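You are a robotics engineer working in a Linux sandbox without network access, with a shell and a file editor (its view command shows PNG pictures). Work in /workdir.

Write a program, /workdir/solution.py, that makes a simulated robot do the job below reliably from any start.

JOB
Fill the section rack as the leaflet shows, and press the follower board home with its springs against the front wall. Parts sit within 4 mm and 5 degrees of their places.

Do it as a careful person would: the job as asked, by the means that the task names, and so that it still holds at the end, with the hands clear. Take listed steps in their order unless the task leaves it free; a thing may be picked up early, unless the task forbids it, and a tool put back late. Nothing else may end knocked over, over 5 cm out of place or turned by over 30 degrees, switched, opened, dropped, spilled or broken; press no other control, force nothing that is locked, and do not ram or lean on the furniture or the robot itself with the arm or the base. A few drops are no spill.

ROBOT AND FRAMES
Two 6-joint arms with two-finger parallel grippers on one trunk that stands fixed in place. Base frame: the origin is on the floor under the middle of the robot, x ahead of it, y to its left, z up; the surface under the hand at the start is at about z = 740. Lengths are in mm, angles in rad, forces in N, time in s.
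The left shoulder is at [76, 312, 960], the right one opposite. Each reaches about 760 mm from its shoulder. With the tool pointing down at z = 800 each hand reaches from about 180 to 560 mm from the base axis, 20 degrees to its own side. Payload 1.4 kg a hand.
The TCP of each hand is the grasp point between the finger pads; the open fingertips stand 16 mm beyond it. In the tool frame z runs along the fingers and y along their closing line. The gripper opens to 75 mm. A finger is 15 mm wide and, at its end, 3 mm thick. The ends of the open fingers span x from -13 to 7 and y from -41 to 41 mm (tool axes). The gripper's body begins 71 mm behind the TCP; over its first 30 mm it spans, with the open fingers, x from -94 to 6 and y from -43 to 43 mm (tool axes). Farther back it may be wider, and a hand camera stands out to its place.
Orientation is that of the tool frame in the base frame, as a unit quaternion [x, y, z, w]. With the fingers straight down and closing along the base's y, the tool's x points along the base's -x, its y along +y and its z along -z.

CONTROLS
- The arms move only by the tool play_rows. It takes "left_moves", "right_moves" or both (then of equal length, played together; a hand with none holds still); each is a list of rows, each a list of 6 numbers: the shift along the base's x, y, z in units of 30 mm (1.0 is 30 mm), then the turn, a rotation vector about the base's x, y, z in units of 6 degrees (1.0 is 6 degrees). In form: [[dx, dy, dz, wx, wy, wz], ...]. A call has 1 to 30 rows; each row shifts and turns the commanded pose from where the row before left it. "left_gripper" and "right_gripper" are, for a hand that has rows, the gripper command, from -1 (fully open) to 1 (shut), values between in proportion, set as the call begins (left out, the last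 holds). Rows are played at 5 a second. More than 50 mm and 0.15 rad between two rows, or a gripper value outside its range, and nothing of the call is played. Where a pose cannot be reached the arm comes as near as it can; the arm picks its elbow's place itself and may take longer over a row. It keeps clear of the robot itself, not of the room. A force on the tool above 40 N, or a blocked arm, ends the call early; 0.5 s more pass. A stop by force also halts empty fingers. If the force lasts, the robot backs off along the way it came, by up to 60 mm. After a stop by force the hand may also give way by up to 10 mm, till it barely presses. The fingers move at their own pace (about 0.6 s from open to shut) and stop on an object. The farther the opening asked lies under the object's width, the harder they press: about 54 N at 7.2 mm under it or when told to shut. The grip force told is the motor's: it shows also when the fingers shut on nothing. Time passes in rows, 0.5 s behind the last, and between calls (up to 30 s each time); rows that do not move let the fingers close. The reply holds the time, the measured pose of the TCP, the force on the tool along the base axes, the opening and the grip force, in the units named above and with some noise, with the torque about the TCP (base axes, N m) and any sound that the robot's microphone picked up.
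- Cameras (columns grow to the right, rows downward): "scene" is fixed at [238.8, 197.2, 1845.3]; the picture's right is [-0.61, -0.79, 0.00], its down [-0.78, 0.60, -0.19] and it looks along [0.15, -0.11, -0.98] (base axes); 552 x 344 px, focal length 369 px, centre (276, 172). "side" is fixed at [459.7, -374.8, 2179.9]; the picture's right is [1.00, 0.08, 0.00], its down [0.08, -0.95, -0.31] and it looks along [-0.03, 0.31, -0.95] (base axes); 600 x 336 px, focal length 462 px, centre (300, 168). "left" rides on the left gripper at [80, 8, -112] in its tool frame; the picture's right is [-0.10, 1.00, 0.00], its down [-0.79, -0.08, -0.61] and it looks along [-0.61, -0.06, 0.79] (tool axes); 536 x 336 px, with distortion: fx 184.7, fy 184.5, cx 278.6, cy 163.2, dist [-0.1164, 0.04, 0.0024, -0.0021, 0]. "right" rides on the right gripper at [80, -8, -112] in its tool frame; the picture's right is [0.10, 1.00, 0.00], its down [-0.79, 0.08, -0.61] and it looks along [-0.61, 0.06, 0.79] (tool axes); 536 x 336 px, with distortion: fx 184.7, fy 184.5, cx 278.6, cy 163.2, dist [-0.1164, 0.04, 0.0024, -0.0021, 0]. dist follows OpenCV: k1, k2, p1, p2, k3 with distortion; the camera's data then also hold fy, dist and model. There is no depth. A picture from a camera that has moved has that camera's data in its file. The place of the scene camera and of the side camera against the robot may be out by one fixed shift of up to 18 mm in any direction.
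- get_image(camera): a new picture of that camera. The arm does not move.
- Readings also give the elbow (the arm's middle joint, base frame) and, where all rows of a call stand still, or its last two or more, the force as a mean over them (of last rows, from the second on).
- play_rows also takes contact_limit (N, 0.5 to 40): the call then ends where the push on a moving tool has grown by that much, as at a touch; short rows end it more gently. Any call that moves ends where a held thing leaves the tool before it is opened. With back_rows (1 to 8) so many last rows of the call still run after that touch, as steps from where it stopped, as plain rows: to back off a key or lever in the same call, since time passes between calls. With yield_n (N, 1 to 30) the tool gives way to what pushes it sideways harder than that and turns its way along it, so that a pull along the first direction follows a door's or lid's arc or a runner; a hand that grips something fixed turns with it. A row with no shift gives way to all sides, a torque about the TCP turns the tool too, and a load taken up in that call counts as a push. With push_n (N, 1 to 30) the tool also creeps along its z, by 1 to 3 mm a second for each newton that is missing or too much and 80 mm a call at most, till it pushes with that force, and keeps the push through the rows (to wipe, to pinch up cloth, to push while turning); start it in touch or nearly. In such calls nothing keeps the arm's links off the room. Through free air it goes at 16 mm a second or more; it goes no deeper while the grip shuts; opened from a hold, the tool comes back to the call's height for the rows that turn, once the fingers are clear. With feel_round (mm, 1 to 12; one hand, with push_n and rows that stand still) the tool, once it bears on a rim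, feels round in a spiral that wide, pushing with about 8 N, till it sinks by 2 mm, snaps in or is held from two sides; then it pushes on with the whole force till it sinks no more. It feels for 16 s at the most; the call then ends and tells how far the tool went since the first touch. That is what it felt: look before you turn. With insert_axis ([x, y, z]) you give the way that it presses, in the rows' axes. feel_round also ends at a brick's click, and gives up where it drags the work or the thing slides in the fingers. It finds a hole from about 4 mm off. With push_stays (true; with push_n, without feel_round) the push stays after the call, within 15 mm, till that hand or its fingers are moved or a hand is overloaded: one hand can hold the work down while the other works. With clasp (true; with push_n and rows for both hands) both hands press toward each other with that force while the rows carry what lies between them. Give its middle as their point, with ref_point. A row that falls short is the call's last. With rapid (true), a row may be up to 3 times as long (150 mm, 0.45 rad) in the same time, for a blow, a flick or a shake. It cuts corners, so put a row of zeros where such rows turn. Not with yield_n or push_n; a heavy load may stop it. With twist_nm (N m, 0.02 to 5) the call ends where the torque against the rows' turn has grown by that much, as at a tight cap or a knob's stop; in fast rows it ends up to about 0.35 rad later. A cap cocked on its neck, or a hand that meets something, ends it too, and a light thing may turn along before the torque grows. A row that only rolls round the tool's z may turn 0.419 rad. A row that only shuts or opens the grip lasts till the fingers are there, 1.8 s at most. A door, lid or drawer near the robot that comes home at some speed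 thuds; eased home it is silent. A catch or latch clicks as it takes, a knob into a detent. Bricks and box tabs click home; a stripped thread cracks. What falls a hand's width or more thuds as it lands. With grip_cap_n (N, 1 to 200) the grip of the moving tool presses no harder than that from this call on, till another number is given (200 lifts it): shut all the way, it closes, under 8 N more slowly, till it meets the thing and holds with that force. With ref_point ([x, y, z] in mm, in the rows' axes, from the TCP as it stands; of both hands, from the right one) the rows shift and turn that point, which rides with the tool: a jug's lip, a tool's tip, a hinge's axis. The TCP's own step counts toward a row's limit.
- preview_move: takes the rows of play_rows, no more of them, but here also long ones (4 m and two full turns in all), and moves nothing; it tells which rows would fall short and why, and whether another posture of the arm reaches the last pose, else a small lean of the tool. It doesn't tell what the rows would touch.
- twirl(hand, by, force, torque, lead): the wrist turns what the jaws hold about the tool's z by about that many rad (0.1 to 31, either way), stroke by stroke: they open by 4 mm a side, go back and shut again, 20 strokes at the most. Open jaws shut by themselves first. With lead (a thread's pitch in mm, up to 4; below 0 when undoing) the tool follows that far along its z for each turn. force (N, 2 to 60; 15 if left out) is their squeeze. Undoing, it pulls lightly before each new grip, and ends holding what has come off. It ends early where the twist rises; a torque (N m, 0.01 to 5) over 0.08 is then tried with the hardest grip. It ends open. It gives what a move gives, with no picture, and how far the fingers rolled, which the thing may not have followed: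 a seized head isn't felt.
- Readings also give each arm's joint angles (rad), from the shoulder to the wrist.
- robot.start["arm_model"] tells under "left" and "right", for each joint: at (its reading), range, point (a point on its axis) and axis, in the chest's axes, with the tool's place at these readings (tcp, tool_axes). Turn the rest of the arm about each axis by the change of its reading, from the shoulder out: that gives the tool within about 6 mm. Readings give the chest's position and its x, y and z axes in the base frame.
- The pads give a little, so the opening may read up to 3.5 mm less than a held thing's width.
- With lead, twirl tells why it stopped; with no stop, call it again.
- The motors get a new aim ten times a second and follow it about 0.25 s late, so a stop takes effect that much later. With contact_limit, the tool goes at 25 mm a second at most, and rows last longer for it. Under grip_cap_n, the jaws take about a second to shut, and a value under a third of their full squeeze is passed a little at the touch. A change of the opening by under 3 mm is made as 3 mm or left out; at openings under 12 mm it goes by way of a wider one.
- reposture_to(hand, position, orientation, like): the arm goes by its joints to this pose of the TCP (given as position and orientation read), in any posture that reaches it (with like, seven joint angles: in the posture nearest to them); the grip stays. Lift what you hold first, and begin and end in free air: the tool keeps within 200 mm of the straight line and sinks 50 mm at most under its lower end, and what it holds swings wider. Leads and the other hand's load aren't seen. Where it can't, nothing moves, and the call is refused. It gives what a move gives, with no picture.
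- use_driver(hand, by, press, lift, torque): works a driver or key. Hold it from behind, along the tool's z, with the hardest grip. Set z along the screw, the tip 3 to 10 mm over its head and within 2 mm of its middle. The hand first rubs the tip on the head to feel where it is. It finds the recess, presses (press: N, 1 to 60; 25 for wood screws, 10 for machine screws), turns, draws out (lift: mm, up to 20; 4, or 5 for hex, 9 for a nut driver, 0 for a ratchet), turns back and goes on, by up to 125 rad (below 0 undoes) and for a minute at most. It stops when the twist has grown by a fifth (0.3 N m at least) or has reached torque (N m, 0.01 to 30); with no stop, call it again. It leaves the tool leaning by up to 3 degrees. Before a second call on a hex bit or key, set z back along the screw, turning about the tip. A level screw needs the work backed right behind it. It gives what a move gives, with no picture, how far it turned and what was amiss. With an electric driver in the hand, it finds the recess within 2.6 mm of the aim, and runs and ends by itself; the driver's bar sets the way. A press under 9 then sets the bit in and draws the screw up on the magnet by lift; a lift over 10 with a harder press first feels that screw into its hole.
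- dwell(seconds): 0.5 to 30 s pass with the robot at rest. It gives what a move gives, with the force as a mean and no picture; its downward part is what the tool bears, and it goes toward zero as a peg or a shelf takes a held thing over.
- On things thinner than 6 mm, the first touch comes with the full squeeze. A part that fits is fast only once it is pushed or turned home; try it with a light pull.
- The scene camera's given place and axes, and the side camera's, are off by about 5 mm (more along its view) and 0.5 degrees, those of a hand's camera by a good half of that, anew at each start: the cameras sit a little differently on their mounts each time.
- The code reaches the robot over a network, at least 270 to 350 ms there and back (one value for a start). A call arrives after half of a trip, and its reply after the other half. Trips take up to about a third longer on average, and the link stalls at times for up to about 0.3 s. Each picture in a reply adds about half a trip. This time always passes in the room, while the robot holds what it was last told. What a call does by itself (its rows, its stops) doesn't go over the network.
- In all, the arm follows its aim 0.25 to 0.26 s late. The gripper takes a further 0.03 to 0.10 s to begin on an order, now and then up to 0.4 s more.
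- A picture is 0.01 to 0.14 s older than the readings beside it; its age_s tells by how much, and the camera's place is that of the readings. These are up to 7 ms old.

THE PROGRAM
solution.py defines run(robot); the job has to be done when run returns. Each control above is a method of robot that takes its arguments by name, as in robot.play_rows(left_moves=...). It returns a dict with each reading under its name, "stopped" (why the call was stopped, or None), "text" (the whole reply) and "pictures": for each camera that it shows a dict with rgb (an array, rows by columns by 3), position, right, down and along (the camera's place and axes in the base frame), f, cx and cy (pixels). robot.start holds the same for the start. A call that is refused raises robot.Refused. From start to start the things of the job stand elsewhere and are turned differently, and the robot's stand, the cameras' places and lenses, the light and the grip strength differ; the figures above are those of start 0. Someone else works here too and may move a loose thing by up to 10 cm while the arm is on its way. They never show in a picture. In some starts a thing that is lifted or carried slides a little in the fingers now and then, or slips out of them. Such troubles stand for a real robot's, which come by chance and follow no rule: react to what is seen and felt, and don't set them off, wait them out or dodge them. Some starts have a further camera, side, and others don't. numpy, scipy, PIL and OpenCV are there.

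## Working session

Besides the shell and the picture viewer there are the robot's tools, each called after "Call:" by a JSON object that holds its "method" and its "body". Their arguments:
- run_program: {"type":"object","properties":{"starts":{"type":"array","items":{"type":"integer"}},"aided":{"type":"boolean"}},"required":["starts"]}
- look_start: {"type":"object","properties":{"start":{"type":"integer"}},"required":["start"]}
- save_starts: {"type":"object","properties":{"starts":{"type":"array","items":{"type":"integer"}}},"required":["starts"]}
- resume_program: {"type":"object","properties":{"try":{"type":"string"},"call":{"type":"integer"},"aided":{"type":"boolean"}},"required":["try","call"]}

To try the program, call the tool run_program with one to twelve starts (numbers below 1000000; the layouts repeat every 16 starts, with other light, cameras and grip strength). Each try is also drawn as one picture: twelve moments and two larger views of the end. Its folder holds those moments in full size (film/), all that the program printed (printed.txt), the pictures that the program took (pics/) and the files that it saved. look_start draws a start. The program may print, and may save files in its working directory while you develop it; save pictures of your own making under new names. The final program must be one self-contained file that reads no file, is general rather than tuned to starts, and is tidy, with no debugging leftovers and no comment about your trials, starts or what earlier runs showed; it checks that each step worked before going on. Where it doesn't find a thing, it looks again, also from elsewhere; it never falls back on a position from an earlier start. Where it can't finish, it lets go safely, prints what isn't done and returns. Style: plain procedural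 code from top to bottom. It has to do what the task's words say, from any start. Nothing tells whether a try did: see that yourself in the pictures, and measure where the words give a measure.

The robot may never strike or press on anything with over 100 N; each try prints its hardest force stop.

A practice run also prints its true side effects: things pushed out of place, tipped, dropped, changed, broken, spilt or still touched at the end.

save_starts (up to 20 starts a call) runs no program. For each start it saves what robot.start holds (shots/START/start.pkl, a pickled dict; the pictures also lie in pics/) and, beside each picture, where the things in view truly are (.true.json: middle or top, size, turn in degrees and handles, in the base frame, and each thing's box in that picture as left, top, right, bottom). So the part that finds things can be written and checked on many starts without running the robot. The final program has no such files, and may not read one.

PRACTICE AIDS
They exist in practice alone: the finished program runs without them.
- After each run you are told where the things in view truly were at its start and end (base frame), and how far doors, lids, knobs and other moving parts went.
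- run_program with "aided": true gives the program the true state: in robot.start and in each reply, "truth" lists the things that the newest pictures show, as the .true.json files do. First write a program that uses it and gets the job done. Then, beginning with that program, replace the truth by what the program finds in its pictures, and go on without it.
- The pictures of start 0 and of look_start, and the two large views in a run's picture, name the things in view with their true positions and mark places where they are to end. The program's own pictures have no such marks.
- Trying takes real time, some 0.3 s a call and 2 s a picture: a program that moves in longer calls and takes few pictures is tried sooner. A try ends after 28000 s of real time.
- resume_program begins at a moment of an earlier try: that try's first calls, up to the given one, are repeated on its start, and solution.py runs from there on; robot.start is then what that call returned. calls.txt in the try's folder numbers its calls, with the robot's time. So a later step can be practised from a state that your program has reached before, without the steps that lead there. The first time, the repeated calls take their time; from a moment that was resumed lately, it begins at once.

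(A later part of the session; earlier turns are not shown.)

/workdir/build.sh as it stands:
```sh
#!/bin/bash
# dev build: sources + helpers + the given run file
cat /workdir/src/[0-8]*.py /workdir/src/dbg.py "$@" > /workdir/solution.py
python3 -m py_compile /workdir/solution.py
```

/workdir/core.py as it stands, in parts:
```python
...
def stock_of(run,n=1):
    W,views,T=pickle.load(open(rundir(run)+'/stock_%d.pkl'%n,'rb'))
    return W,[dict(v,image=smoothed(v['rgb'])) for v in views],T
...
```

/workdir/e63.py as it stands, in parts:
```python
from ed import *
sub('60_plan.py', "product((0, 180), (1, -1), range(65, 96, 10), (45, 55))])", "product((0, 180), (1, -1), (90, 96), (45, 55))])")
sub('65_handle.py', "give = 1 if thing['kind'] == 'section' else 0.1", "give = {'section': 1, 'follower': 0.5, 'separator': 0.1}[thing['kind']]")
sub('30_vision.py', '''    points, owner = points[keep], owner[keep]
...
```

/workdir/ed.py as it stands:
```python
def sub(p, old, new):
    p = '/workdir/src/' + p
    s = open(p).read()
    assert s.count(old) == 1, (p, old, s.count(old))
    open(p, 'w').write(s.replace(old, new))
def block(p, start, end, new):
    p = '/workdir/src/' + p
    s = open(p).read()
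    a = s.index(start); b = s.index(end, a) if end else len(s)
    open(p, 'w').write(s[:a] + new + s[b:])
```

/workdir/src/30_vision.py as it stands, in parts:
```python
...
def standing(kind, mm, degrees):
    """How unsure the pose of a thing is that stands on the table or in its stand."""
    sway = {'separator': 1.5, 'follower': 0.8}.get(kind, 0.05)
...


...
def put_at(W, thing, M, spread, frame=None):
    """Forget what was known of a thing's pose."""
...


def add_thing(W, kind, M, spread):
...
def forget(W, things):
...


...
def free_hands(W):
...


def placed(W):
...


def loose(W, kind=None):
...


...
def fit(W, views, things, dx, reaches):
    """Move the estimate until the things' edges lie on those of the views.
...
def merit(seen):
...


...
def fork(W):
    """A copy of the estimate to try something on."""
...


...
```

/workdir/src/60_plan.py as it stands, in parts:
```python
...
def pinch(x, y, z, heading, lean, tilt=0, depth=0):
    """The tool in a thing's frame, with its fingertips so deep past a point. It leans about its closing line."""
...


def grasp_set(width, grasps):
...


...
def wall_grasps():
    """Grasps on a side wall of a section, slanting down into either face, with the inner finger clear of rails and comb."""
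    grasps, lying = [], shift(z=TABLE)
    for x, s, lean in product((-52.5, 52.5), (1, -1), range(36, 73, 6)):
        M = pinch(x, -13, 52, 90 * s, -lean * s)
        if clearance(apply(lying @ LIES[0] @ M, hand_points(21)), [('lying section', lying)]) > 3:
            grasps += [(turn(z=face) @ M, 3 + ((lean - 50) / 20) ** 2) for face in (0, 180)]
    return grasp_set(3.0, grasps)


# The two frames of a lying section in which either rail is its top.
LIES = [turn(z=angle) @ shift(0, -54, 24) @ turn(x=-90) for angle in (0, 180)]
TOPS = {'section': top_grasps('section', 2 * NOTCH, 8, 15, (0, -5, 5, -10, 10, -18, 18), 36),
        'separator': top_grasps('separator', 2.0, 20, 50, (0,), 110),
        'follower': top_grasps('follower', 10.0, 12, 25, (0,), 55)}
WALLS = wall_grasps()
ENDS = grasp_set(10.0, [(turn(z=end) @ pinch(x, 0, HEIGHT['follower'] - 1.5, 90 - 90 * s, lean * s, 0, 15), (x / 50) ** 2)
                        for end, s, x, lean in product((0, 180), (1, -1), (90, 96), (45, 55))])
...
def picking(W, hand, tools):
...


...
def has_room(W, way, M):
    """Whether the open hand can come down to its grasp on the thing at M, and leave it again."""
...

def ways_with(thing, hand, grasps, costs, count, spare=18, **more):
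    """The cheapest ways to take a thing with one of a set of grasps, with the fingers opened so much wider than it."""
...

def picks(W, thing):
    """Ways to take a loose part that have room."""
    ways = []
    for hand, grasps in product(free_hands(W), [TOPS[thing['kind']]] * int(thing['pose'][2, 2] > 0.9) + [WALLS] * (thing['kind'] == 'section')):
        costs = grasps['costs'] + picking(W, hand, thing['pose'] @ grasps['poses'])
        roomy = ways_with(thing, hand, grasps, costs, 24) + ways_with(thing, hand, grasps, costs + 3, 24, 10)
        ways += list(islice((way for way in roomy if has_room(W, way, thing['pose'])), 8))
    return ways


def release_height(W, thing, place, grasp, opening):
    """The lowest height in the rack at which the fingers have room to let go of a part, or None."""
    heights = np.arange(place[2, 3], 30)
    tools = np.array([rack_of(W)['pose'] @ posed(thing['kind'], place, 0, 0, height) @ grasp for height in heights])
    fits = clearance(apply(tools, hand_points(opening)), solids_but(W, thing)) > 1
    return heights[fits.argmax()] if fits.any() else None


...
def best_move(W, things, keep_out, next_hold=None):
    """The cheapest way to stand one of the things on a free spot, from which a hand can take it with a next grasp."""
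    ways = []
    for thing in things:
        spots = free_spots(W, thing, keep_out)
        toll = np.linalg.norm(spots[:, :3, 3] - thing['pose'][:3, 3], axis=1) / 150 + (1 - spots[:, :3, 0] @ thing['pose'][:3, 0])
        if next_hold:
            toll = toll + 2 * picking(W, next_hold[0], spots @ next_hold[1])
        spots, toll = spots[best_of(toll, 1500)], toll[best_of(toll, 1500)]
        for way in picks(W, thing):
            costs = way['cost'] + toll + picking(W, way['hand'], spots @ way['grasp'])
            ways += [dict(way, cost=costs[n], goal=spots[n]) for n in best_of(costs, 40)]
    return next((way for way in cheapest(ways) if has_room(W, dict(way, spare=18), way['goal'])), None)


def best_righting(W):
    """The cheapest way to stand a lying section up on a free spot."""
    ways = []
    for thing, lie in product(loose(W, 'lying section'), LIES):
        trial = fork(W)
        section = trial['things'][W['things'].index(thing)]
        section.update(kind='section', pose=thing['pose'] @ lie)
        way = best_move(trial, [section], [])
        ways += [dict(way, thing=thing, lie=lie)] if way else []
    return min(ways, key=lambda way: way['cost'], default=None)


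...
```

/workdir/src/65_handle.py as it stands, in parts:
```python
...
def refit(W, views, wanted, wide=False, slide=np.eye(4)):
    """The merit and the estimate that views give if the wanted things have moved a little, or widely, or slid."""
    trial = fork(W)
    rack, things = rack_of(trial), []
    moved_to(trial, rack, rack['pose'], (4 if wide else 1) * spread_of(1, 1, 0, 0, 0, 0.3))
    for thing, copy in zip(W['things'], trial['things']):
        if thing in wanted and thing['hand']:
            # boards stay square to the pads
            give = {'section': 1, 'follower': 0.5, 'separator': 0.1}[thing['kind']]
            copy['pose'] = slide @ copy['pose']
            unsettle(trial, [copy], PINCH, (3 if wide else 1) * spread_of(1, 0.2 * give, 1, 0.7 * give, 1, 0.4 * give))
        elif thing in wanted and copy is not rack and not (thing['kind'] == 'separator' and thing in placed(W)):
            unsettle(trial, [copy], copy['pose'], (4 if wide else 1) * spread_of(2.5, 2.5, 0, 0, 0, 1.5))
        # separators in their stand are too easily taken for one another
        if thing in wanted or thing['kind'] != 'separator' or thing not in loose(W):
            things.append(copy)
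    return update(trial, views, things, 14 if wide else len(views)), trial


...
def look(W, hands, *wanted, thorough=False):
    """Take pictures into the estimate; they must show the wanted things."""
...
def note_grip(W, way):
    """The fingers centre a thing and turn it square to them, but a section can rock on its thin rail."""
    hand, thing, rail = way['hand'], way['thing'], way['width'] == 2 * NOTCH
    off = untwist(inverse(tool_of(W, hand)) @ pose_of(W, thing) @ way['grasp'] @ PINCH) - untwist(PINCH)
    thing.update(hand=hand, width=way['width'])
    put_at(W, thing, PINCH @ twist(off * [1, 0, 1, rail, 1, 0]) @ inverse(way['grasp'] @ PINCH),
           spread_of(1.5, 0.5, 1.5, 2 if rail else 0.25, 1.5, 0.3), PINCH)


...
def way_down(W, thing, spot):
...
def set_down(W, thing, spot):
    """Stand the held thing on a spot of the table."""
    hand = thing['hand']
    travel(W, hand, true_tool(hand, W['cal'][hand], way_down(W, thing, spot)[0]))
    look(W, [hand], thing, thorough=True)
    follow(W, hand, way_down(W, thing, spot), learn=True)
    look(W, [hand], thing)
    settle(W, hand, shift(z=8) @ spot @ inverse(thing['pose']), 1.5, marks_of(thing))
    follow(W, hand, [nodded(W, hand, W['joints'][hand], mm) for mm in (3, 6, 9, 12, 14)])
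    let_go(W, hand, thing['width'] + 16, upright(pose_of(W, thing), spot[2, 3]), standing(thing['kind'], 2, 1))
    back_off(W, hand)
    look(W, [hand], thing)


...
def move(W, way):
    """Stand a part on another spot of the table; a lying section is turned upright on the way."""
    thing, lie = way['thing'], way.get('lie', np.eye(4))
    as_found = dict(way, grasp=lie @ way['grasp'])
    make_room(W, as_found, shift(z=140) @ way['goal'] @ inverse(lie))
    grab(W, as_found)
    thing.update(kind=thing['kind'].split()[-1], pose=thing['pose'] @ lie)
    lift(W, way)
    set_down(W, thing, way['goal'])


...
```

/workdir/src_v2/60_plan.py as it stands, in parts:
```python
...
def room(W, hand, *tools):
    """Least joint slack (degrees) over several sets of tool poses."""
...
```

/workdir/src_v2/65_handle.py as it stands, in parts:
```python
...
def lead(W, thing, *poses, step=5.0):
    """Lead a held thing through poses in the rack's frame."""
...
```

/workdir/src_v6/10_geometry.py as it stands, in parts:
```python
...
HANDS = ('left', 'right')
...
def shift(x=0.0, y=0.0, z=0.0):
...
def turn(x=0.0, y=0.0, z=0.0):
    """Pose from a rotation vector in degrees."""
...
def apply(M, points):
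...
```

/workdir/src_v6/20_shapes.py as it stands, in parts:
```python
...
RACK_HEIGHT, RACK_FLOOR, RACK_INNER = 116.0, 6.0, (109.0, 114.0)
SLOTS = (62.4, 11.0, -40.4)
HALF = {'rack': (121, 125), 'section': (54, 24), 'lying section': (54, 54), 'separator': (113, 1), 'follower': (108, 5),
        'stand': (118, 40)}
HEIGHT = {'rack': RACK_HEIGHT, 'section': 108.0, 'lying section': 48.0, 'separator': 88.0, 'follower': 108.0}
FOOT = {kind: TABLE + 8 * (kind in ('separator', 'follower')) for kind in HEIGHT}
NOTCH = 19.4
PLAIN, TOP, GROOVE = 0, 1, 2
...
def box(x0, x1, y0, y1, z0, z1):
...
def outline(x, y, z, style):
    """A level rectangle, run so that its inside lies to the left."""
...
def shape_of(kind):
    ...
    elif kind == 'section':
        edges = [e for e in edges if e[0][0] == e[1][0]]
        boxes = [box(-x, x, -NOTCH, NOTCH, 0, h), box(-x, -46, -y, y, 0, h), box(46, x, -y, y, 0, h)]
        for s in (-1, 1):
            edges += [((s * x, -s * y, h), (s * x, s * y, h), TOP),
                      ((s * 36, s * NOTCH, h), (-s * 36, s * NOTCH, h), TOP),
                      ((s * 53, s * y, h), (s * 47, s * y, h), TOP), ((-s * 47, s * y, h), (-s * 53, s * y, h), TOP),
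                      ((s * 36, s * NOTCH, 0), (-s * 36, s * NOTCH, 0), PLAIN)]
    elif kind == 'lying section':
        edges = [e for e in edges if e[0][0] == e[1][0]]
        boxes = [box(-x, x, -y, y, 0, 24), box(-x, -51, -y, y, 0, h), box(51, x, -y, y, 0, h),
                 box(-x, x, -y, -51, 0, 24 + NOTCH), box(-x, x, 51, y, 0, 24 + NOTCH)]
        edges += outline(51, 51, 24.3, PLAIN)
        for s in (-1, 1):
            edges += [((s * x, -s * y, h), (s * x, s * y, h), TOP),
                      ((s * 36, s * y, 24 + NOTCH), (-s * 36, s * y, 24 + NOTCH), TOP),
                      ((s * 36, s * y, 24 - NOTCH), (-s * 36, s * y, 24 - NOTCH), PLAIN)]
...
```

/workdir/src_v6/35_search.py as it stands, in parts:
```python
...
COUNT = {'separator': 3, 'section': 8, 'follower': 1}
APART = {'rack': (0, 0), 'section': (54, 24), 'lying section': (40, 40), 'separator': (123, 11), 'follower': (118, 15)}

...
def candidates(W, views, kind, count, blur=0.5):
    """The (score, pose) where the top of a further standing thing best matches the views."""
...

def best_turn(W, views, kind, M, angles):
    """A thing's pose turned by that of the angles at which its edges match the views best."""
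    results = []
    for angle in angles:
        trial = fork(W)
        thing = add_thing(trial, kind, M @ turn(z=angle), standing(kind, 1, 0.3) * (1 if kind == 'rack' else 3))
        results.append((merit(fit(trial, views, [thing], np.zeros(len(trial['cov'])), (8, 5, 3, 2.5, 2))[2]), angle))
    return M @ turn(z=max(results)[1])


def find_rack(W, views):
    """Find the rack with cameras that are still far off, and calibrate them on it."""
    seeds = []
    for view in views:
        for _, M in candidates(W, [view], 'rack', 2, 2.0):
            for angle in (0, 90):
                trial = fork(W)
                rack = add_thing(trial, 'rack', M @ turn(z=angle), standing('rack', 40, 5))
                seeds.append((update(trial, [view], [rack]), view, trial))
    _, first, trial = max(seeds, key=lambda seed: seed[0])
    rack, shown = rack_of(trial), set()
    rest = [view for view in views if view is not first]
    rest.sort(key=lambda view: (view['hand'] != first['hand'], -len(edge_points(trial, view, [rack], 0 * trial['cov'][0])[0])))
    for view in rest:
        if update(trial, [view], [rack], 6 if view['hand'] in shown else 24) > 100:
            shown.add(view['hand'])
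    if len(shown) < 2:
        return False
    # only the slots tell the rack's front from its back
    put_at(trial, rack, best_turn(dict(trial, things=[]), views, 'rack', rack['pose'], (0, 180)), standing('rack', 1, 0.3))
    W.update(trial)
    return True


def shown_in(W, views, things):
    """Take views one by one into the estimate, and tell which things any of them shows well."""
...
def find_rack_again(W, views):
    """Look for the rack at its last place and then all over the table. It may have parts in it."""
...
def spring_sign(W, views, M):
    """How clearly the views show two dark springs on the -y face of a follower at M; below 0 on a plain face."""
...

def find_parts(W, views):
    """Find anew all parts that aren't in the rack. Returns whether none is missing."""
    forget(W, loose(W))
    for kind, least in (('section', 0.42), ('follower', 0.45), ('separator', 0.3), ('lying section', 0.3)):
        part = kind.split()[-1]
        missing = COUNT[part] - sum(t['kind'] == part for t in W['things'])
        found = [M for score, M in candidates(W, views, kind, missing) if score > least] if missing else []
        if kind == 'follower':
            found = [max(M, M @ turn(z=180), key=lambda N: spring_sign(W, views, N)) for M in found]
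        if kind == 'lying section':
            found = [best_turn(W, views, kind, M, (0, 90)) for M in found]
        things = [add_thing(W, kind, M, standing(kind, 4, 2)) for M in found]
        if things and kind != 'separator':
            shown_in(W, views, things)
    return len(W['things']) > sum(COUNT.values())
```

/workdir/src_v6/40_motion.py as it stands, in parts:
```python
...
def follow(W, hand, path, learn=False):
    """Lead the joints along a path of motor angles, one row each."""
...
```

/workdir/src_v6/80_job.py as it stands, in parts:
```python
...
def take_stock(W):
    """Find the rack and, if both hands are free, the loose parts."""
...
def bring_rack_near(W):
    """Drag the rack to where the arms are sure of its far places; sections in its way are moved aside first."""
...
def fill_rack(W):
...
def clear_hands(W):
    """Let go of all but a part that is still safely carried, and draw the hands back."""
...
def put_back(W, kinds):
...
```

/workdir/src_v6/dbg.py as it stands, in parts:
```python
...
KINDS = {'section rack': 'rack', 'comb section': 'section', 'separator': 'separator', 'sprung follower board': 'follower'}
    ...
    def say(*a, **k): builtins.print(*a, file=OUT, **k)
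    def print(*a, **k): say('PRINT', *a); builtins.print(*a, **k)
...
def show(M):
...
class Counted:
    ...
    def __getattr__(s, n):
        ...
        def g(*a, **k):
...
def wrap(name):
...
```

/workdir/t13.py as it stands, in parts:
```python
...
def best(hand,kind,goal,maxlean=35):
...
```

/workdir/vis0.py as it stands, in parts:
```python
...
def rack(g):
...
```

```bash
cd /workdir && cat > e64.py <<'EOF'
from ed import *
sub('65_handle.py', "not (thing['kind'] == 'separator' and thing in placed(W)):", "(thing['kind'] == 'section' or thing not in placed(W)):")
sub('65_handle.py', '''    look(W, [hand], thing, thorough=True)
    follow(W, hand, way_down(W, thing, spot), learn=True)
    look(W, [hand], thing)
''', '''    look(W, HANDS, thing, thorough=True)
    follow(W, hand, way_down(W, thing, spot), learn=True)
    look(W, HANDS, thing)
''')
EOF
python3 e64.py; for s in 128 133 134; do grep -v "^STATE" runs/043_start$s/out.txt | grep -B4 -A7 -e "-> \[0. 0.\]" | cut -c1-170; echo; done
```

```text
   77 enter_rim 80/60 c [-55.3 -71.7 158.8] z 104.3..105.2 rot [-0.6 -0.2 -0.6] T [-56.5 -71.1 160. ] tilt 1 foot 105 R 428 29 2
   78 enter_sec 80/67 c [-54.8 -66.8 142.2] z 87.8..88.6 rot [-0.1  0.4 -0.1] T [-55.3 -66.1 144. ] tilt 1 foot 89 R 428 29 2
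      let go c [-53.5 -66.9  63.2] z 8.6..9.7 rot [-0.3 -0.5  0.1] open 49
   79 seat_part 80/85 c [-50.8 -65.9  58.7] z 4.2..5.2 rot [-0.1  0.5  0.2] T [-52.3 -66.2  60. ] tilt 0 foot 6 R 428 29 2
-- section 3 at [377. -43.] right cost 0.0 G [  0.    0.  114.5] [180.   0. 180.] -> [0. 0.] 0 t 1149.5
   80 grab      78 c [-51.  -65.9  58.6] z 4.1..5.1 rot [-0.   0.6  0.1] T [-52.3 -66.2  60. ] tilt 0 foot 6 R 428 29 2
      grip 37.0
   81 lift      74 c [-51.1 -66.   86.7] z 31.9..33.4 rot [-0.7 -0.5  0.1] T [-51.3 -65.2  88. ] tilt 0 foot 34 R 428 29 2
      let go c [-55.3 -65.9  61.9] z 7.6..8.2 rot [-0.1 -0.3 -0. ] open 49
   82 seat_part 78/87 c [-54.1 -65.5  58.2] z 3.5..4.9 rot [-0.3  0.6 -0.2] T [-55.3 -65.1  60. ] tilt 0 foot 6 R 428 29 2
-- section 7 at [ 645. -181.] right cost 3.8 G [-52.5  24.9  62.7] [ 90.  48. 180.] -> [ 552. -178.] 68 t 1179.2
   83 grab      62 c [ 217.9 -210.7   54. ] z -0.1..0.2 rot [  0.3  -0.3 -83.8] T [ 212.7 -212.6   54. ] tilt 0 foot 0 R 428 29 2

   77 enter_rim 79/74 c [ 54.8 -71.7 161.4] z 106.9..107.9 rot [ 0.2 -0.4 -0.1] T [ 54. -71. 162.] tilt 1 foot 107 R 360 40 -90
   78 enter_sec 81/68 c [ 53.5 -65.2 143.9] z 89.6..90.2 rot [-0.3  0.2  0.1] T [ 52. -65. 145.] tilt 1 foot 89 R 360 40 -90
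      let go c [ 54.9 -66.   66.1] z 11.9..12.3 rot [-0.1  0.2 -0. ] open 49
   79 seat_part 76/74 c [ 51.  -66.5  58.2] z 3.6..4.8 rot [-0.8 -0.3  0.2] T [ 52. -65.  60.] tilt 0 foot 6 R 360 40 -90
-- section 3 at [286. -10.] left cost 0.0 G [  0.    0.  114.5] [ -0.   0. 180.] -> [0. 0.] 0 t 1138.8
   80 grab      85 c [ 51.6 -66.   58.2] z 3.7..4.8 rot [-0.6 -0.3 -0.1] T [ 52. -65.  60.] tilt 0 foot 6 R 360 40 -90
      grip 36.8
   81 lift      87 c [ 53.5 -65.   83.2] z 27.9..30.6 rot [ 1.  -1.  -0.2] T [ 54. -65.  85.] tilt 1 foot 30 R 360 40 -90
      let go c [ 54.3 -65.   65.8] z 11.6..12.0 rot [0.1 0.2 0.1] open 49
   82 seat_part 73/81 c [ 50.5 -66.6  59.3] z 5.2..5.4 rot [-0.1 -0.1  0.6] T [ 51. -66.  60.] tilt 0 foot 6 R 360 40 -90
-- section 3 at [287. -11.] left cost 10.0 G [  0.    0.  114.5] [ -0.   0. 180.] -> [0. 0.] 0 t 1172.9
   83 grab      88 c [ 50.2 -66.   59.2] z 5.1..5.3 rot [ 0.2 -0.   0.8] T [ 51. -66.  60.] tilt 0 foot 6 R 360 40 -90
      grip 36.8
   84 lift      86 c [ 50.3 -65.4  86. ] z 30.9..33.2 rot [ 0.6 -0.9  0.8] T [ 51. -66.  87.] tilt 1 foot 33 R 360 40 -90
      let go c [ 54.3 -65.2  63.2] z 9.1..9.3 rot [-0.1  0.   0.1] open 49
   85 seat_part 75/86 c [ 52.9 -66.   58.8] z 4.5..5.2 rot [ 0.4  0.2 -0.4] T [ 54. -66.  60.] tilt 0 foot 6 R 360 40 -90
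-- section 7 at [187. 262.] left cost 4.0 G [ 52.5 -24.9  62.7] [ 90. -48. 180.] -> [211. 262.] 69 t 1207.8
   86 grab      69 c [-222.9 -164.5   53.7] z -0.3..-0.2 rot [ 0.  -0.   8.9] T [-222. -165.   54.] tilt 0 foot 0 R 360 40 -90

   77 enter_rim 76/74 c [ 55.9 -69.8 160.8] z 105.6..108.0 rot [ 0.4  1.1 -0.4] T [ 54.3 -69.  162. ] tilt 0 foot 108 R 401 150 -86
   78 enter_sec 76/75 c [ 53.2 -66.1 145.3] z 90.5..92.1 rot [-0.2 -0.8  0.5] T [ 51.6 -64.8 146. ] tilt 1 foot 92 R 401 150 -86
      let go c [ 54.7 -65.8  69.5] z 15.4..15.6 rot [0.2 0.  0.1] open 49
   79 seat_part 74/82 c [ 49.1 -66.4  59.3] z 4.9..5.8 rot [-0.3 -0.3 -0.1] T [ 49.5 -65.6  60. ] tilt 0 foot 6 R 401 150 -86
-- section 4 at [345.  98.] left cost 0.3 G [  0.    0.5 112.8] [  0.   0. 175.] -> [0. 0.] 0 t 1224.4
   80 grab      88 c [ 50.  -66.2  59.2] z 4.8..5.5 rot [-0.3 -0.2  0. ] T [ 49.5 -65.6  60. ] tilt 0 foot 6 R 401 150 -86
      grip 36.8
   81 lift      94 c [ 51.1 -65.2  83.1] z 28.3..29.9 rot [-0.1 -0.8  0.4] T [ 49.6 -64.6  85. ] tilt 0 foot 31 R 401 150 -86
      let go c [ 55.5 -66.2  62.2] z 8.1..8.3 rot [-0.2  0.   0.1] open 49
   82 seat_part 77/85 c [ 52.9 -68.5  58.9] z 4.8..5.0 rot [-0.   0.1 -1.1] T [ 52.4 -67.8  60. ] tilt 0 foot 6 R 401 150 -86
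-- section 8 at [558. -54.] left cost 3.1 G [ 19.6  -0.  113.1] [ -0.  35. 180.] -> [-54. -66.] 180 t 1253.8
   83 grab      78 c [215.  136.4  53.6] z -0.5..-0.2 rot [-0.1  0.1 62.7] T [215.  135.3  54. ] tilt 0 foot 0 R 401 150 -86
```

```bash
cd /workdir && cat retr.py; python3 retr.py 043_start* sep 2 30 l | cut -c1-150
```

```text
import glob,sys,re
kind=sys.argv[2]; least=int(sys.argv[3])
for f in sorted(glob.glob('/workdir/runs/%s*/out.txt'%sys.argv[1])):
    s=open(f,errors='ignore').read(); B=s.split('\n-- ')[1:]
    for b in B:
        n=b.count('enter_rim') or (b.count('enter_sep')+1)//2
        if b.startswith(kind) and 'insert' in b and n>=least:
            print('=====',f.split('/')[-2])
            for l in b.split('\n')[:int(sys.argv[4])]:
                if 'lined' in l and len(sys.argv)<6 or 'grip' in l or 'STATE' in l or ' grab ' in l or ' lift ' in l: continue
                print(re.sub(r' R \d+ .*','',l).replace('  ',' ')[:150])
===== 043_start122
separator 11 at [470. 358.] left cost 0.0 G [ 0.3 0. 82.5] [180.  5. 180.] -> [ 0. 11.] 0 t 368.1
  15 insert  81/47 c [ -1.4  7.3 191.3] z 146.7..148.0 rot [-0.7 -0.3 -1. ] T [ 0.5  7. 185. ] tilt 4 foot 134
  16 line_up  83/64 c [ -0.1 12.4 168. ] z 111.6..136.9 rot [ 0.2 -6.4 0.1] T [ -0.1 13. 166. ] tilt 7 foot 109
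  17 line_up  81/71 c [ -3.  9.5 170.2] z 116.6..136.3 rot [ 1.6 -5.  0. ] T [ -3.3 10.3 170. ] tilt 5 foot 117
   lined   c [ -1.8 10.8 172.1] z 118.8..137.8 rot [ 1.5 -4.8 -0.2] q3 73
  18 enter_sep 79/69 c [ -1.3 11.1 160.7] z 109.2..124.5 rot [ 0.8 -3.9 -0.2] T [ -2.2 11.2 161. ] tilt 3 foot 111
   lined   c [ -1.8 11.4 159.3] z 108.7..122.0 rot [ 1. -3.4 0.1] q3 73
  19 enter_sep 81/69 c [ -2.  11.8 154.5] z 104.1..117.1 rot [ 0.7 -3.3 0.2] T [ -2.2 12.2 155. ] tilt 3 foot 105
  20 enter_sep 79/66 c [ -2.  12. 152.7] z 100.4..117.3 rot [ 1.1 -4.3 0.3] T [ -2.2 12.2 153. ] tilt 4 foot 101
   lined   c [ -1.3 11.4 171.3] z 118.1..136.8 rot [ 0.7 -4.7 -0.2] q3 71
  21 enter_sep 81/75 c [ -2.3 11. 159.4] z 108.8..122.1 rot [-0.3 -3.4 -0.2] T [ -3.2 11.3 159. ] tilt 3 foot 110
   lined   c [ -1.5 11.6 159.4] z 109.5..121.4 rot [ 0.4 -3.  0. ] q3 71
  22 enter_sep 81/66 c [ -1.2 11. 147.5] z 98.5..108.5 rot [-0.6 -2.5 -0.1] T [ -2.2 12.2 148. ] tilt 2 foot 101
   let go c [ 0.9 10.8 60.5] z 16.3..16.7 rot [-0.1 -0.1 -0.1] open 12
  23 seat_part 81/76 c [-0.1 10.7 61.3] z 17.0..17.6 rot [-0.1 -0.2 0. ] T [-0.2 12. 60. ] tilt 0 foot 16
===== 043_start129
separator 12 at [476. 460.] left cost 0.0 G [ 0.  0. 82.5] [180.  0. 180.] -> [ 0. -40.] 0 t 473.5
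  24 insert  81/78 c [ -0.6 -43.7 182.9] z 130.6..147.5 rot [-0.2 -4.3 -0.3] T [ -1. -43. 184.] tilt 3 foot 133
  25 line_up  80/76 c [ -0.6 -39.7 172.8] z 121.2..136.7 rot [ 0.5 -3.9 0. ] T [ -3. -39. 173.] tilt 4 foot 122
   lined   c [ -1.5 -39.5 171.3] z 118.8..136.0 rot [-0. -4.4 -0.1] q3 79
  26 enter_sep 81/80 c [ -4.2 -39.3 164.7] z 114.9..126.7 rot [-0.8 -3.  0. ] T [ -6. -39. 165.] tilt 3 foot 116
   lined   c [ -1. -39. 171.6] z 119.7..135.7 rot [-0.6 -4.1 0. ] q3 78
  27 enter_sep 79/81 c [ -0.1 -39.5 157.1] z 107.1..119.3 rot [-2. -3.1 -0. ] T [ -3. -39. 158.] tilt 3 foot 109
   lined   c [ -0.8 -38.9 159.1] z 109.2..121.2 rot [-1.4 -3. -0.1] q3 78
  28 enter_sep 80/85 c [ -0.1 -38.7 147.2] z 98.4..108.0 rot [-2.5 -2.4 -0.1] T [ -2. -39. 147.] tilt 3 foot 100
   let go c [ 1.2 -40.  60.3] z 15.9..16.8 rot [-0.1 -0.2 0. ] open 12
  29 seat_part 83/64 c [ -0. -40.8 61.1] z 16.9..17.2 rot [ 0.  0.1 -0. ] T [ -1. -41. 60.] tilt 0 foot 16
===== 043_start133
separator 12 at [366. 440.] left cost 0.0 G [ 0.  0. 82.5] [180.  0. 180.] -> [ 0. -40.] 0 t 303.8
  17 insert  75/71 c [ -0.4 -38.5 191.1] z 138.3..156.3 rot [ 0.4 -4.6 -0.6] T [ 3. -39. 190.] tilt 5 foot 136
  18 line_up  79/89 c [ -1.5 -39.4 169. ] z 114.6..135.8 rot [ 0.7 -5.4 0.1] T [ 1. -40. 170.] tilt 5 foot 116
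   lined   c [ -2.4 -40.6 171.5] z 118.2..137.2 rot [ 1.4 -4.8 0.1] q3 83
  19 enter_sep 77/75 c [ -4.3 -40.5 161. ] z 109.7..124.5 rot [ 0.6 -3.7 0.1] T [ -2. -40. 162.] tilt 3 foot 112
   lined   c [ -1.7 -40.6 158.6] z 108.9..120.4 rot [ 1. -2.9 -0.1] q3 83
  20 enter_sep 79/76 c [ -1.5 -41. 155.8] z 106.2..117.6 rot [ 0.7 -2.9 -0.1] T [ 1. -41. 156.] tilt 2 foot 109
  21 enter_sep 78/77 c [ -2.3 -40.5 153.8] z 102.9..116.8 rot [ 0.9 -3.5 -0.3] T [ 0. -41. 155.] tilt 3 foot 106
   lined   c [ -2.3 -40.3 172. ] z 119.3..137.0 rot [ 0.4 -4.5 -0.1] q3 81
  22 enter_sep 77/76 c [ -3. -41.5 163.7] z 114.0..125.4 rot [-0.5 -2.9 -0.1] T [ -1. -42. 165.] tilt 2 foot 116
   lined   c [ -1.6 -39.5 172. ] z 119.6..136.6 rot [-1. -4.3 0.1] q3 80
  23 enter_sep 75/82 c [ -2.9 -40.2 163.5] z 114.0..125.1 rot [-2.1 -2.8 0.1] T [ 0. -40. 164.] tilt 3 foot 116
   lined   c [ -1.8 -38.5 171.6] z 119.5..135.9 rot [-1.2 -4.2 -0.3] q3 79
  24 enter_sep 75/78 c [ -3.4 -38.9 156.6] z 109.1..116.3 rot [-2.4 -1.8 -0.2] T [ -1. -39. 158.] tilt 3 foot 111
   lined   c [ -1.3 -38.2 159.3] z 109.4..121.4 rot [-1.2 -3. -0.1] q3 81
  25 enter_sep 77/82 c [ -3.9 -38.6 145.4] z 98.8..104.1 rot [-2.5 -1.3 -0.1] T [ -2. -39. 147.] tilt 3 foot 100
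   let go c [ -0.6 -40.1 58.7] z 14.3..15.1 rot [-0.2 0.2 -0.1] open 12
  26 seat_part 79/72 c [ 0. -41.1 61.2] z 17.2..17.3 rot [ 0.1 0. -0.1] T [ 1. -41. 60.] tilt 0 foot 16
===== 043_start135
separator 12 at [428. 438.] left cost 0.0 G [ 0.3 0. 82.5] [180.  5. 180.] -> [ 0. -40.] 0 t 370.6
  19 insert  79/73 c [ -1. -48.5 184.8] z 134.9..146.8 rot [-0.9 -3. -0.5] T [ 3.4 -48.9 185. ] tilt 4 foot 134
  20 line_up  81/85 c [ -1.1 -39.1 171.7] z 117.9..137.8 rot [ 0.8 -5.  0.1] T [ 1.8 -40. 172. ] tilt 5 foot 120
   lined   c [ -2.3 -40. 172.3] z 119.3..137.6 rot [ 0.8 -4.6 0.1] q3 73
  21 enter_sep 81/83 c [ -2.9 -39.7 159.5] z 109.2..122.0 rot [-0.4 -3.2 0.1] T [ -0.2 -40.1 161. ] tilt 3 foot 111
   lined   c [ -1.7 -39.4 158.7] z 108.8..120.6 rot [-0.1 -3.  0.3] q3 73
  22 enter_sep 81/87 c [ -1.7 -38.8 153.5] z 102.9..116.3 rot [-0.6 -3.4 0.4] T [ 0.7 -39. 155. ] tilt 3 foot 105
  23 enter_sep 81/88 c [ -1.6 -38.3 151.3] z 98.4..116.6 rot [-0.4 -4.6 0.1] T [ 0.7 -39. 153. ] tilt 4 foot 101
   lined   c [ -1.5 -39.3 172.1] z 119.7..136.8 rot [-0.8 -4.3 -0. ] q3 69
  24 enter_sep 78/80 c [ -2.6 -38.4 158.4] z 109.0..120.0 rot [-1.8 -2.8 0. ] T [ -0.3 -39.1 160. ] tilt 3 foot 112
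   lined   c [ -1.8 -38.7 159.1] z 109.7..120.6 rot [-1.7 -2.8 -0.1] q3 69
  25 enter_sep 77/83 c [ -2.1 -38.2 144.4] z 96.7..104.1 rot [-3.1 -1.8 -0.2] T [ -0.3 -39.1 146. ] tilt 3 foot 99
   let go c [ -1.1 -39.3 60.3] z 15.6..17.0 rot [ 0.6 0.3 -0.2] open 12
  26 seat_part 78/70 c [ -0. -40.6 60.3] z 16.2..16.3 rot [ 0. -0. -0.1] T [ 0.9 -41.  60. ] tilt 0 foot 16
```

```bash
cd /workdir && cat > e65.py <<'EOF'
from ed import *
block('20_shapes.py', "HALF = {", "FOOT = {", """HALF = {'rack': (121, 125), 'separator': (113, 1), 'follower': (108, 5), 'stand': (118, 40),
        'section': (54, 24), 'tipped section': (54, 24), 'lying section': (54, 54)}
HEIGHT = {'rack': RACK_HEIGHT, 'separator': 88.0, 'follower': 108.0,
          'section': 108.0, 'tipped section': 108.0, 'lying section': 48.0}
""")
sub('20_shapes.py', "    elif kind == 'lying section':", """    elif kind == 'tipped section':
        edges = outline(x, y, 0, PLAIN) + outline(x, y, h, TOP)
        edges += [((s * x, t * NOTCH, 18), (s * x, t * NOTCH, h - 18), PLAIN) for s in (-1, 1) for t in (-1, 1)]
        boxes = [box(-x, x, -NOTCH, NOTCH, 0, h), box(-x, x, -y, y, 0, 8), box(-x, x, -y, y, h - 8, h)]
    elif kind == 'lying section':""")
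sub('35_search.py', "APART = {'rack': (0, 0), 'section': (54, 24), 'lying section': (40, 40), 'separator': (123, 11), 'follower': (118, 15)}",
 "APART = {'rack': (0, 0), 'separator': (123, 11), 'follower': (118, 15),\n         'section': (54, 24), 'tipped section': (54, 24), 'lying section': (40, 40)}")
block('35_search.py', "def best_turn(", "def find_rack(", '''def best_guess(W, views, guesses):
    """That of several (kind, pose) whose edges match the views best."""
    merits = []
    for kind, M in guesses:
        trial = fork(W)
        thing = add_thing(trial, kind, M, standing(kind, 1, 0.3) * (1 if kind == 'rack' else 3))
        merits.append(merit(fit(trial, views, [thing], np.zeros(len(trial['cov'])), (8, 5, 3, 2.5, 2))[2]))
    return guesses[np.argmax(merits)]


''')
sub('35_search.py', "    put_at(trial, rack, best_turn(dict(trial, things=[]), views, 'rack', rack['pose'], (0, 180)), standing('rack', 1, 0.3))\n",
 "    _, M = best_guess(dict(trial, things=[]), views, [('rack', rack['pose'] @ turn(z=angle)) for angle in (0, 180)])\n    put_at(trial, rack, M, standing('rack', 1, 0.3))\n")
block('35_search.py', "def find_parts(", None, '''def identified(W, views, kind, M):
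    """The (kind, pose) of a part whose top has been found; the top alone doesn't tell how it is turned."""
    if kind == 'follower':
        return kind, max(M, M @ turn(z=180), key=lambda N: spring_sign(W, views, N))
    if kind == 'lying section':
        return best_guess(W, views, [(kind, M), (kind, M @ turn(z=90))])
    if kind == 'separator':
        return kind, M
    return best_guess(W, views, [('section', M), ('tipped section', M)])


def find_parts(W, views):
    """Find anew all parts that aren't in the rack. Returns whether none is missing."""
    forget(W, loose(W))
    for kind, least in (('section', 0.42), ('follower', 0.45), ('separator', 0.3), ('tipped section', 0.42),
                        ('lying section', 0.3)):
        part = kind.split()[-1]
        missing = COUNT[part] - sum(t['kind'].endswith(part) for t in W['things'])
        tops = [M for score, M in candidates(W, views, kind, missing) if score > least] if missing else []
        found = [identified(W, views, kind, M) for M in tops]
        things = [add_thing(W, kind, M, standing(kind, 4, 2)) for kind, M in found]
        if things and part != 'separator':
            shown_in(W, views, things)
    return len(W['things']) > sum(COUNT.values())
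''')
EOF
python3 e65.py && cat > t58.py <<'EOF'
import core
from core import *
from multiprocessing import Pool
def job(f):
    run,n=f.split('/')[-2],int(f.split('_')[-1][:-4]); W,views,T=stock_of(run,n)
    if len(free_hands(W))<2 or not views: return ''
    out=[]
    def bg(W, views, guesses):
        merits = []
        for kind, M in guesses:
            trial = fork(W)
            thing = add_thing(trial, kind, M, standing(kind, 1, 0.3) * (1 if kind == 'rack' else 3))
            merits.append(fit(trial, views, [thing], np.zeros(len(trial['cov'])), (8, 5, 3, 2.5, 2))[2][0])
        if guesses[0][0]=='section': out.append('%.2f/%.2f(%.2f)'%(merits[0][1],merits[1][1],merit([merits[1]])/merit([merits[0]])))
        return guesses[np.argmax([merit([m]) for m in merits])]
    core.best_guess=bg
    t0=time.process_time()
    ok=find_rack_again(W,views) if W['things'] else find_rack(W,views)
    ok=ok and find_parts(W,views)
    return '%s %d %d %s %s %s %.0fs'%(run,n,len(views),ok,[t['kind'][:3] for t in loose(W) if ' ' in t['kind']],' '.join(out),time.process_time()-t0)
with Pool(2) as p:
    for r in p.imap(job,sorted(glob.glob('runs/%s/stock_*.pkl'%sys.argv[1]))):
        if r: print(r,flush=True)
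EOF
export OMP_NUM_THREADS=1 OPENBLAS_NUM_THREADS=1; time python3 t58.py '043*'
```

```text
043_start116 10 18 True [] 0.69/0.41(0.26) 0.69/0.48(0.45) 0.76/0.43(0.27) 0.77/0.46(0.33) 0.63/0.48(0.51) 0.81/0.45(0.27) 0.66/0.50(0.51) 9s
043_start116 2 18 True [] 0.64/0.40(0.27) 0.67/0.49(0.49) 0.82/0.49(0.36) 0.71/0.41(0.27) 0.79/0.47(0.32) 0.63/0.51(0.61) 0.58/0.46(0.55) 0.86/0.50(0.31) 22s
043_start118 13 18 True ['tip'] 0.68/0.42(0.30) 0.64/0.43(0.36) 0.80/0.50(0.37) 0.80/0.40(0.19) 0.52/0.36(0.27) 0.60/0.49(0.62) 0.41/0.75(4.45) 10s
043_start118 2 35 True [] 0.67/0.42(0.31) 0.79/0.50(0.39) 0.71/0.44(0.34) 0.83/0.42(0.21) 0.65/0.41(0.30) 0.59/0.41(0.35) 0.82/0.54(0.41) 0.62/0.49(0.55) 39s
043_start122 2 18 True [] 0.71/0.47(0.41) 0.72/0.43(0.30) 0.67/0.47(0.46) 0.67/0.42(0.31) 0.83/0.45(0.27) 0.84/0.47(0.31) 0.60/0.50(0.67) 0.56/0.49(0.71) 22s
043_start123 2 18 True [] 0.79/0.44(0.27) 0.64/0.42(0.34) 0.74/0.48(0.39) 0.66/0.44(0.37) 0.80/0.43(0.25) 0.79/0.45(0.28) 0.69/0.50(0.50) 0.59/0.41(0.34) 22s
043_start128 2 18 True [] 0.72/0.41(0.25) 0.70/0.40(0.25) 0.63/0.47(0.51) 0.82/0.42(0.23) 0.67/0.47(0.44) 0.82/0.45(0.27) 0.62/0.60(0.99) 0.58/0.54(0.86) 22s
043_start129 2 18 True [] 0.69/0.42(0.29) 0.62/0.48(0.54) 0.80/0.43(0.25) 0.59/0.39(0.29) 0.71/0.49(0.45) 0.85/0.47(0.31) 0.60/0.55(0.83) 0.60/0.48(0.58) 23s
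043_start130 2 18 True [] 0.69/0.44(0.34) 0.74/0.49(0.42) 0.56/0.44(0.53) 0.65/0.45(0.43) 0.82/0.45(0.27) 0.81/0.44(0.27) 0.54/0.52(0.88) 0.58/0.52(0.74) 22s
043_start131 11 53 False [] 0.56/0.40(0.37) 0.70/0.55(0.64) 0.74/0.44(0.32) 0.63/0.42(0.35) 0.80/0.39(0.18) 0.67/0.56(0.68) 0.57/0.51(0.78) 30s
043_start131 15 18 True ['lyi'] 0.63/0.43(0.37) 0.72/0.56(0.62) 0.75/0.45(0.32) 0.80/0.44(0.27) 0.67/0.54(0.62) 0.60/0.53(0.76) 12s
043_start131 2 18 True [] 0.64/0.43(0.37) 0.72/0.39(0.20) 0.71/0.45(0.34) 0.63/0.39(0.27) 0.69/0.54(0.63) 0.83/0.44(0.26) 0.67/0.57(0.73) 0.58/0.52(0.77) 23s
043_start131 22 18 True ['lyi'] 0.77/0.42(0.26) 0.72/0.53(0.54) 0.80/0.35(0.10) 0.68/0.56(0.67) 0.61/0.53(0.70) 11s
043_start131 30 18 True ['lyi']  8s
043_start131 8 18 True [] 0.69/0.40(0.26) 0.77/0.45(0.31) 0.67/0.45(0.41) 0.66/0.41(0.29) 0.69/0.53(0.58) 0.84/0.39(0.16) 0.66/0.59(0.78) 0.59/0.52(0.75) 10s
043_start132 15 18 True ['tip'] 0.43/0.72(3.33) 6s
043_start132 18 18 True ['tip'] 0.40/0.73(4.44) 6s
043_start132 2 18 True [] 0.65/0.38(0.21) 0.70/0.48(0.41) 0.70/0.44(0.35) 0.82/0.49(0.35) 0.80/0.47(0.32) 0.63/0.50(0.57) 0.78/0.39(0.17) 0.61/0.46(0.49) 21s
043_start132 21 18 True ['tip'] 0.39/0.71(4.80) 6s
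043_start132 24 18 True ['tip'] 0.42/0.73(3.73) 6s
043_start133 2 18 True [] 0.75/0.45(0.31) 0.71/0.42(0.29) 0.70/0.42(0.28) 0.67/0.50(0.53) 0.67/0.43(0.36) 0.58/0.48(0.60) 0.81/0.48(0.34) 0.56/0.36(0.23) 19s
043_start134 2 18 True [] 0.82/0.51(0.41) 0.66/0.40(0.25) 0.70/0.42(0.30) 0.65/0.43(0.35) 0.84/0.38(0.14) 0.84/0.50(0.35) 0.62/0.45(0.43) 0.61/0.46(0.52) 20s
043_start135 2 18 True [] 0.67/0.41(0.28) 0.79/0.41(0.22) 0.60/0.44(0.46) 0.77/0.47(0.33) 0.66/0.44(0.38) 0.85/0.38(0.14) 0.82/0.50(0.38) 0.66/0.58(0.76) 20s
real	3m24.569s
user	6m21.815s
sys	0m8.628s
```

```bash
cd /workdir && cat > e66.py <<'EOF'
from ed import *
sub('35_search.py', '''    """That of several (kind, pose) whose edges match the views best."""''', '''    """That of several (kind, pose) whose edges match the views best. A tipped section needs a clear lead."""''')
sub('35_search.py', "        merits.append(merit(fit(trial, views, [thing], np.zeros(len(trial['cov'])), (8, 5, 3, 2.5, 2))[2]))\n",
"        seen = fit(trial, views, [thing], np.zeros(len(trial['cov'])), (8, 5, 3, 2.5, 2))[2]\n        merits.append(merit(seen) * (0.8 if kind == 'tipped section' else 1))\n")
sub('60_plan.py', "lying @ LIES[0] @ M", "lying @ LIES['lying section'][0] @ M")
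block('60_plan.py', "# The two frames of a lying", "TOPS = {", """# The two frames of a fallen section in which either rail is its top.
LIES = {'lying section': [turn(z=angle) @ shift(0, -54, 24) @ turn(x=-90) for angle in (0, 180)],
        'tipped section': [turn(z=angle) @ shift(-54, 0, 54) @ turn(y=90) for angle in (0, 180)]}
""")
sub('60_plan.py', "ENDS = grasp_set(", """SHOULDERS = grasp_set(48.0, [(turn(z=end) @ pinch(52.5, 0, 95, 90 - 90 * s, lean * s, 0, 12), 2 + ((lean - 45) / 20) ** 2)
                             for end, s, lean in product((0, 180), (1, -1), range(25, 66, 10))])
ENDS = grasp_set(""")
block('60_plan.py', "def picks(W, thing):", "def release_height(", '''def picks(W, thing):
    """Ways to take a loose part that have room."""
    kind, ways = thing['kind'], []
    sets = [TOPS[kind]] * int(thing['pose'][2, 2] > 0.9)
    if kind == 'section':
        sets.append(SHOULDERS if abs(thing['pose'][2, 0]) > 0.7 else WALLS)
    for hand, grasps in product(free_hands(W), sets):
        costs = grasps['costs'] + picking(W, hand, thing['pose'] @ grasps['poses'])
        roomy = ways_with(thing, hand, grasps, costs, 24) + ways_with(thing, hand, grasps, costs + 3, 24, 10)
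        ways += list(islice((way for way in roomy if has_room(W, way, thing['pose'])), 8))
    return ways


''')
sub('60_plan.py', "/ 150 + (1 - spots[:, :3, 0] @ thing['pose'][:3, 0])", "/ 150\n        toll += (3 - (spots * thing['pose'])[:, :3, :3].sum((1, 2))) / 2")
sub('60_plan.py', '''    """The cheapest way to stand a lying section up on a free spot."""
    ways = []
    for thing, lie in product(loose(W, 'lying section'), LIES):
''', '''    """The cheapest way to stand a fallen section up on a free spot."""
    ways = []
    for thing, lie in [(thing, lie) for kind in LIES for thing in loose(W, kind) for lie in LIES[kind]]:
''')
sub('65_handle.py', "a lying section is turned upright", "a fallen section is turned upright")
sub('65_handle.py', "way['width'] == 2 * NOTCH", "way['width'] > 30")
EOF
python3 e66.py && cat > t59.py <<'EOF'
from core import *
W,views,T=stock_of('043_start132',15); find_rack_again(W,views); find_parts(W,views)
t=loose(W,'tipped section')[0]; print(show(t['pose']))
for lie in LIES['tipped section']: print(apply(lie,[(0,0,0),(0,0,108),(54,0,54)]))
t0=time.time(); w=best_righting(W); print(time.time()-t0,w['hand'],w['cost'],show(w['grasp']),show(w['goal']),show(t['pose']@w['lie']@w['grasp']))
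EOF
python3 t59.py; grep -n STATE runs/043_start132/out.txt | sed -n 13,18p; grep -n "CORNERS" src/*
```

```text
[467.  -52.7 740. ] [22.1 -0.  -0. ]
[[-54.   0.  54.]
 [ 54.   0.  54.]
 [  0.   0.   0.]]
[[ 54.  -0.  54.]
 [-54.   0.  54.]
 [  0.   0.   0.]]
1.492647409439087 left 4.468832580526027 [-55.3   0.   97.8] [ -0. -45. 180.] [477.5 -54.3 740. ] [19.7  0.   0. ] [426.4 -69.2 849.3] [-157.9   45.  -180. ]
137:STATE s13 t 1047.7 calls 446
145:STATE s14 t 1078.2 calls 457
149:STATE s15 t 1184.5 calls 499
151:STATE s16 t 1204.6 calls 505
157:STATE s17 t 1223.6 calls 511
161:STATE s18 t 1338.4 calls 554
src/20_shapes.py:102:CORNERS = [(x, s * y, z) for s in (-1, 1)
src/20_shapes.py:115:    X = apply(forward(hand, q), CORNERS)
```

```bash
cd /workdir && cat > ex/drop.py <<'EOF'

DROP = {}; RNG = np.random.default_rng(int(time.time() * 1000) % 100000)
@wrap('lift')
def _(f, W, way):
    f(W, way); DROP.clear()
    if way['thing']['kind'] == 'section' and way['thing']['place'] is None and RNG.random() < 0.5: DROP[way['hand']] = int(RNG.integers(5, 34))
@wrap('let_go')
def _(f, *a):
    DROP.clear(); f(*a)
def dropping(s, **k):
    hand = 'left' if 'left_moves' in k else 'right'; rows = k[hand + '_moves']; g = Counted.__getattr__(s, 'play_rows')
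    if hand in DROP:
        if DROP[hand] < len(rows):
            n = DROP.pop(hand)
            if n: g(**{hand + '_moves': rows[:n]})
            r = dict(g(**{hand + '_moves': rows[n:n + 3], hand + '_gripper': -1})); r['stopped'] = 'test drop'
            say('DROP at', r[hand + '_position']); return r
        DROP[hand] -= len(rows)
    return g(**k)
Counted.play_rows = dropping
@wrap('take_stock')
def _(f, W):
    f(W)
    T = W['robot'].get_image(camera='scene').get('truth') or []
    say('   odd:', [(t['centre'], t['tilt'], t['foot_top_z']) for t in T if KINDS.get(t['name']) in COUNT and 3 < t['tilt'] < 177 or t['name'] == 'comb section' and t['foot_top_z'][0] > 750], 'found', len(W['things']))
def work(W):
    for k in range(14):
        try:
            clear_hands(W); take_stock(W); put_back(W, ['section']); bring_rack_near(W); fill_rack(W)
            return True
        except (Trouble, W['robot'].Refused) as trouble:
            print(f'Taking a fresh look, since {trouble}.')
            if 'missing' in str(trouble) or W['reading']['t'] > 3300: return False
EOF
./build.sh ex/drop.py
```

```text
(no output)
```

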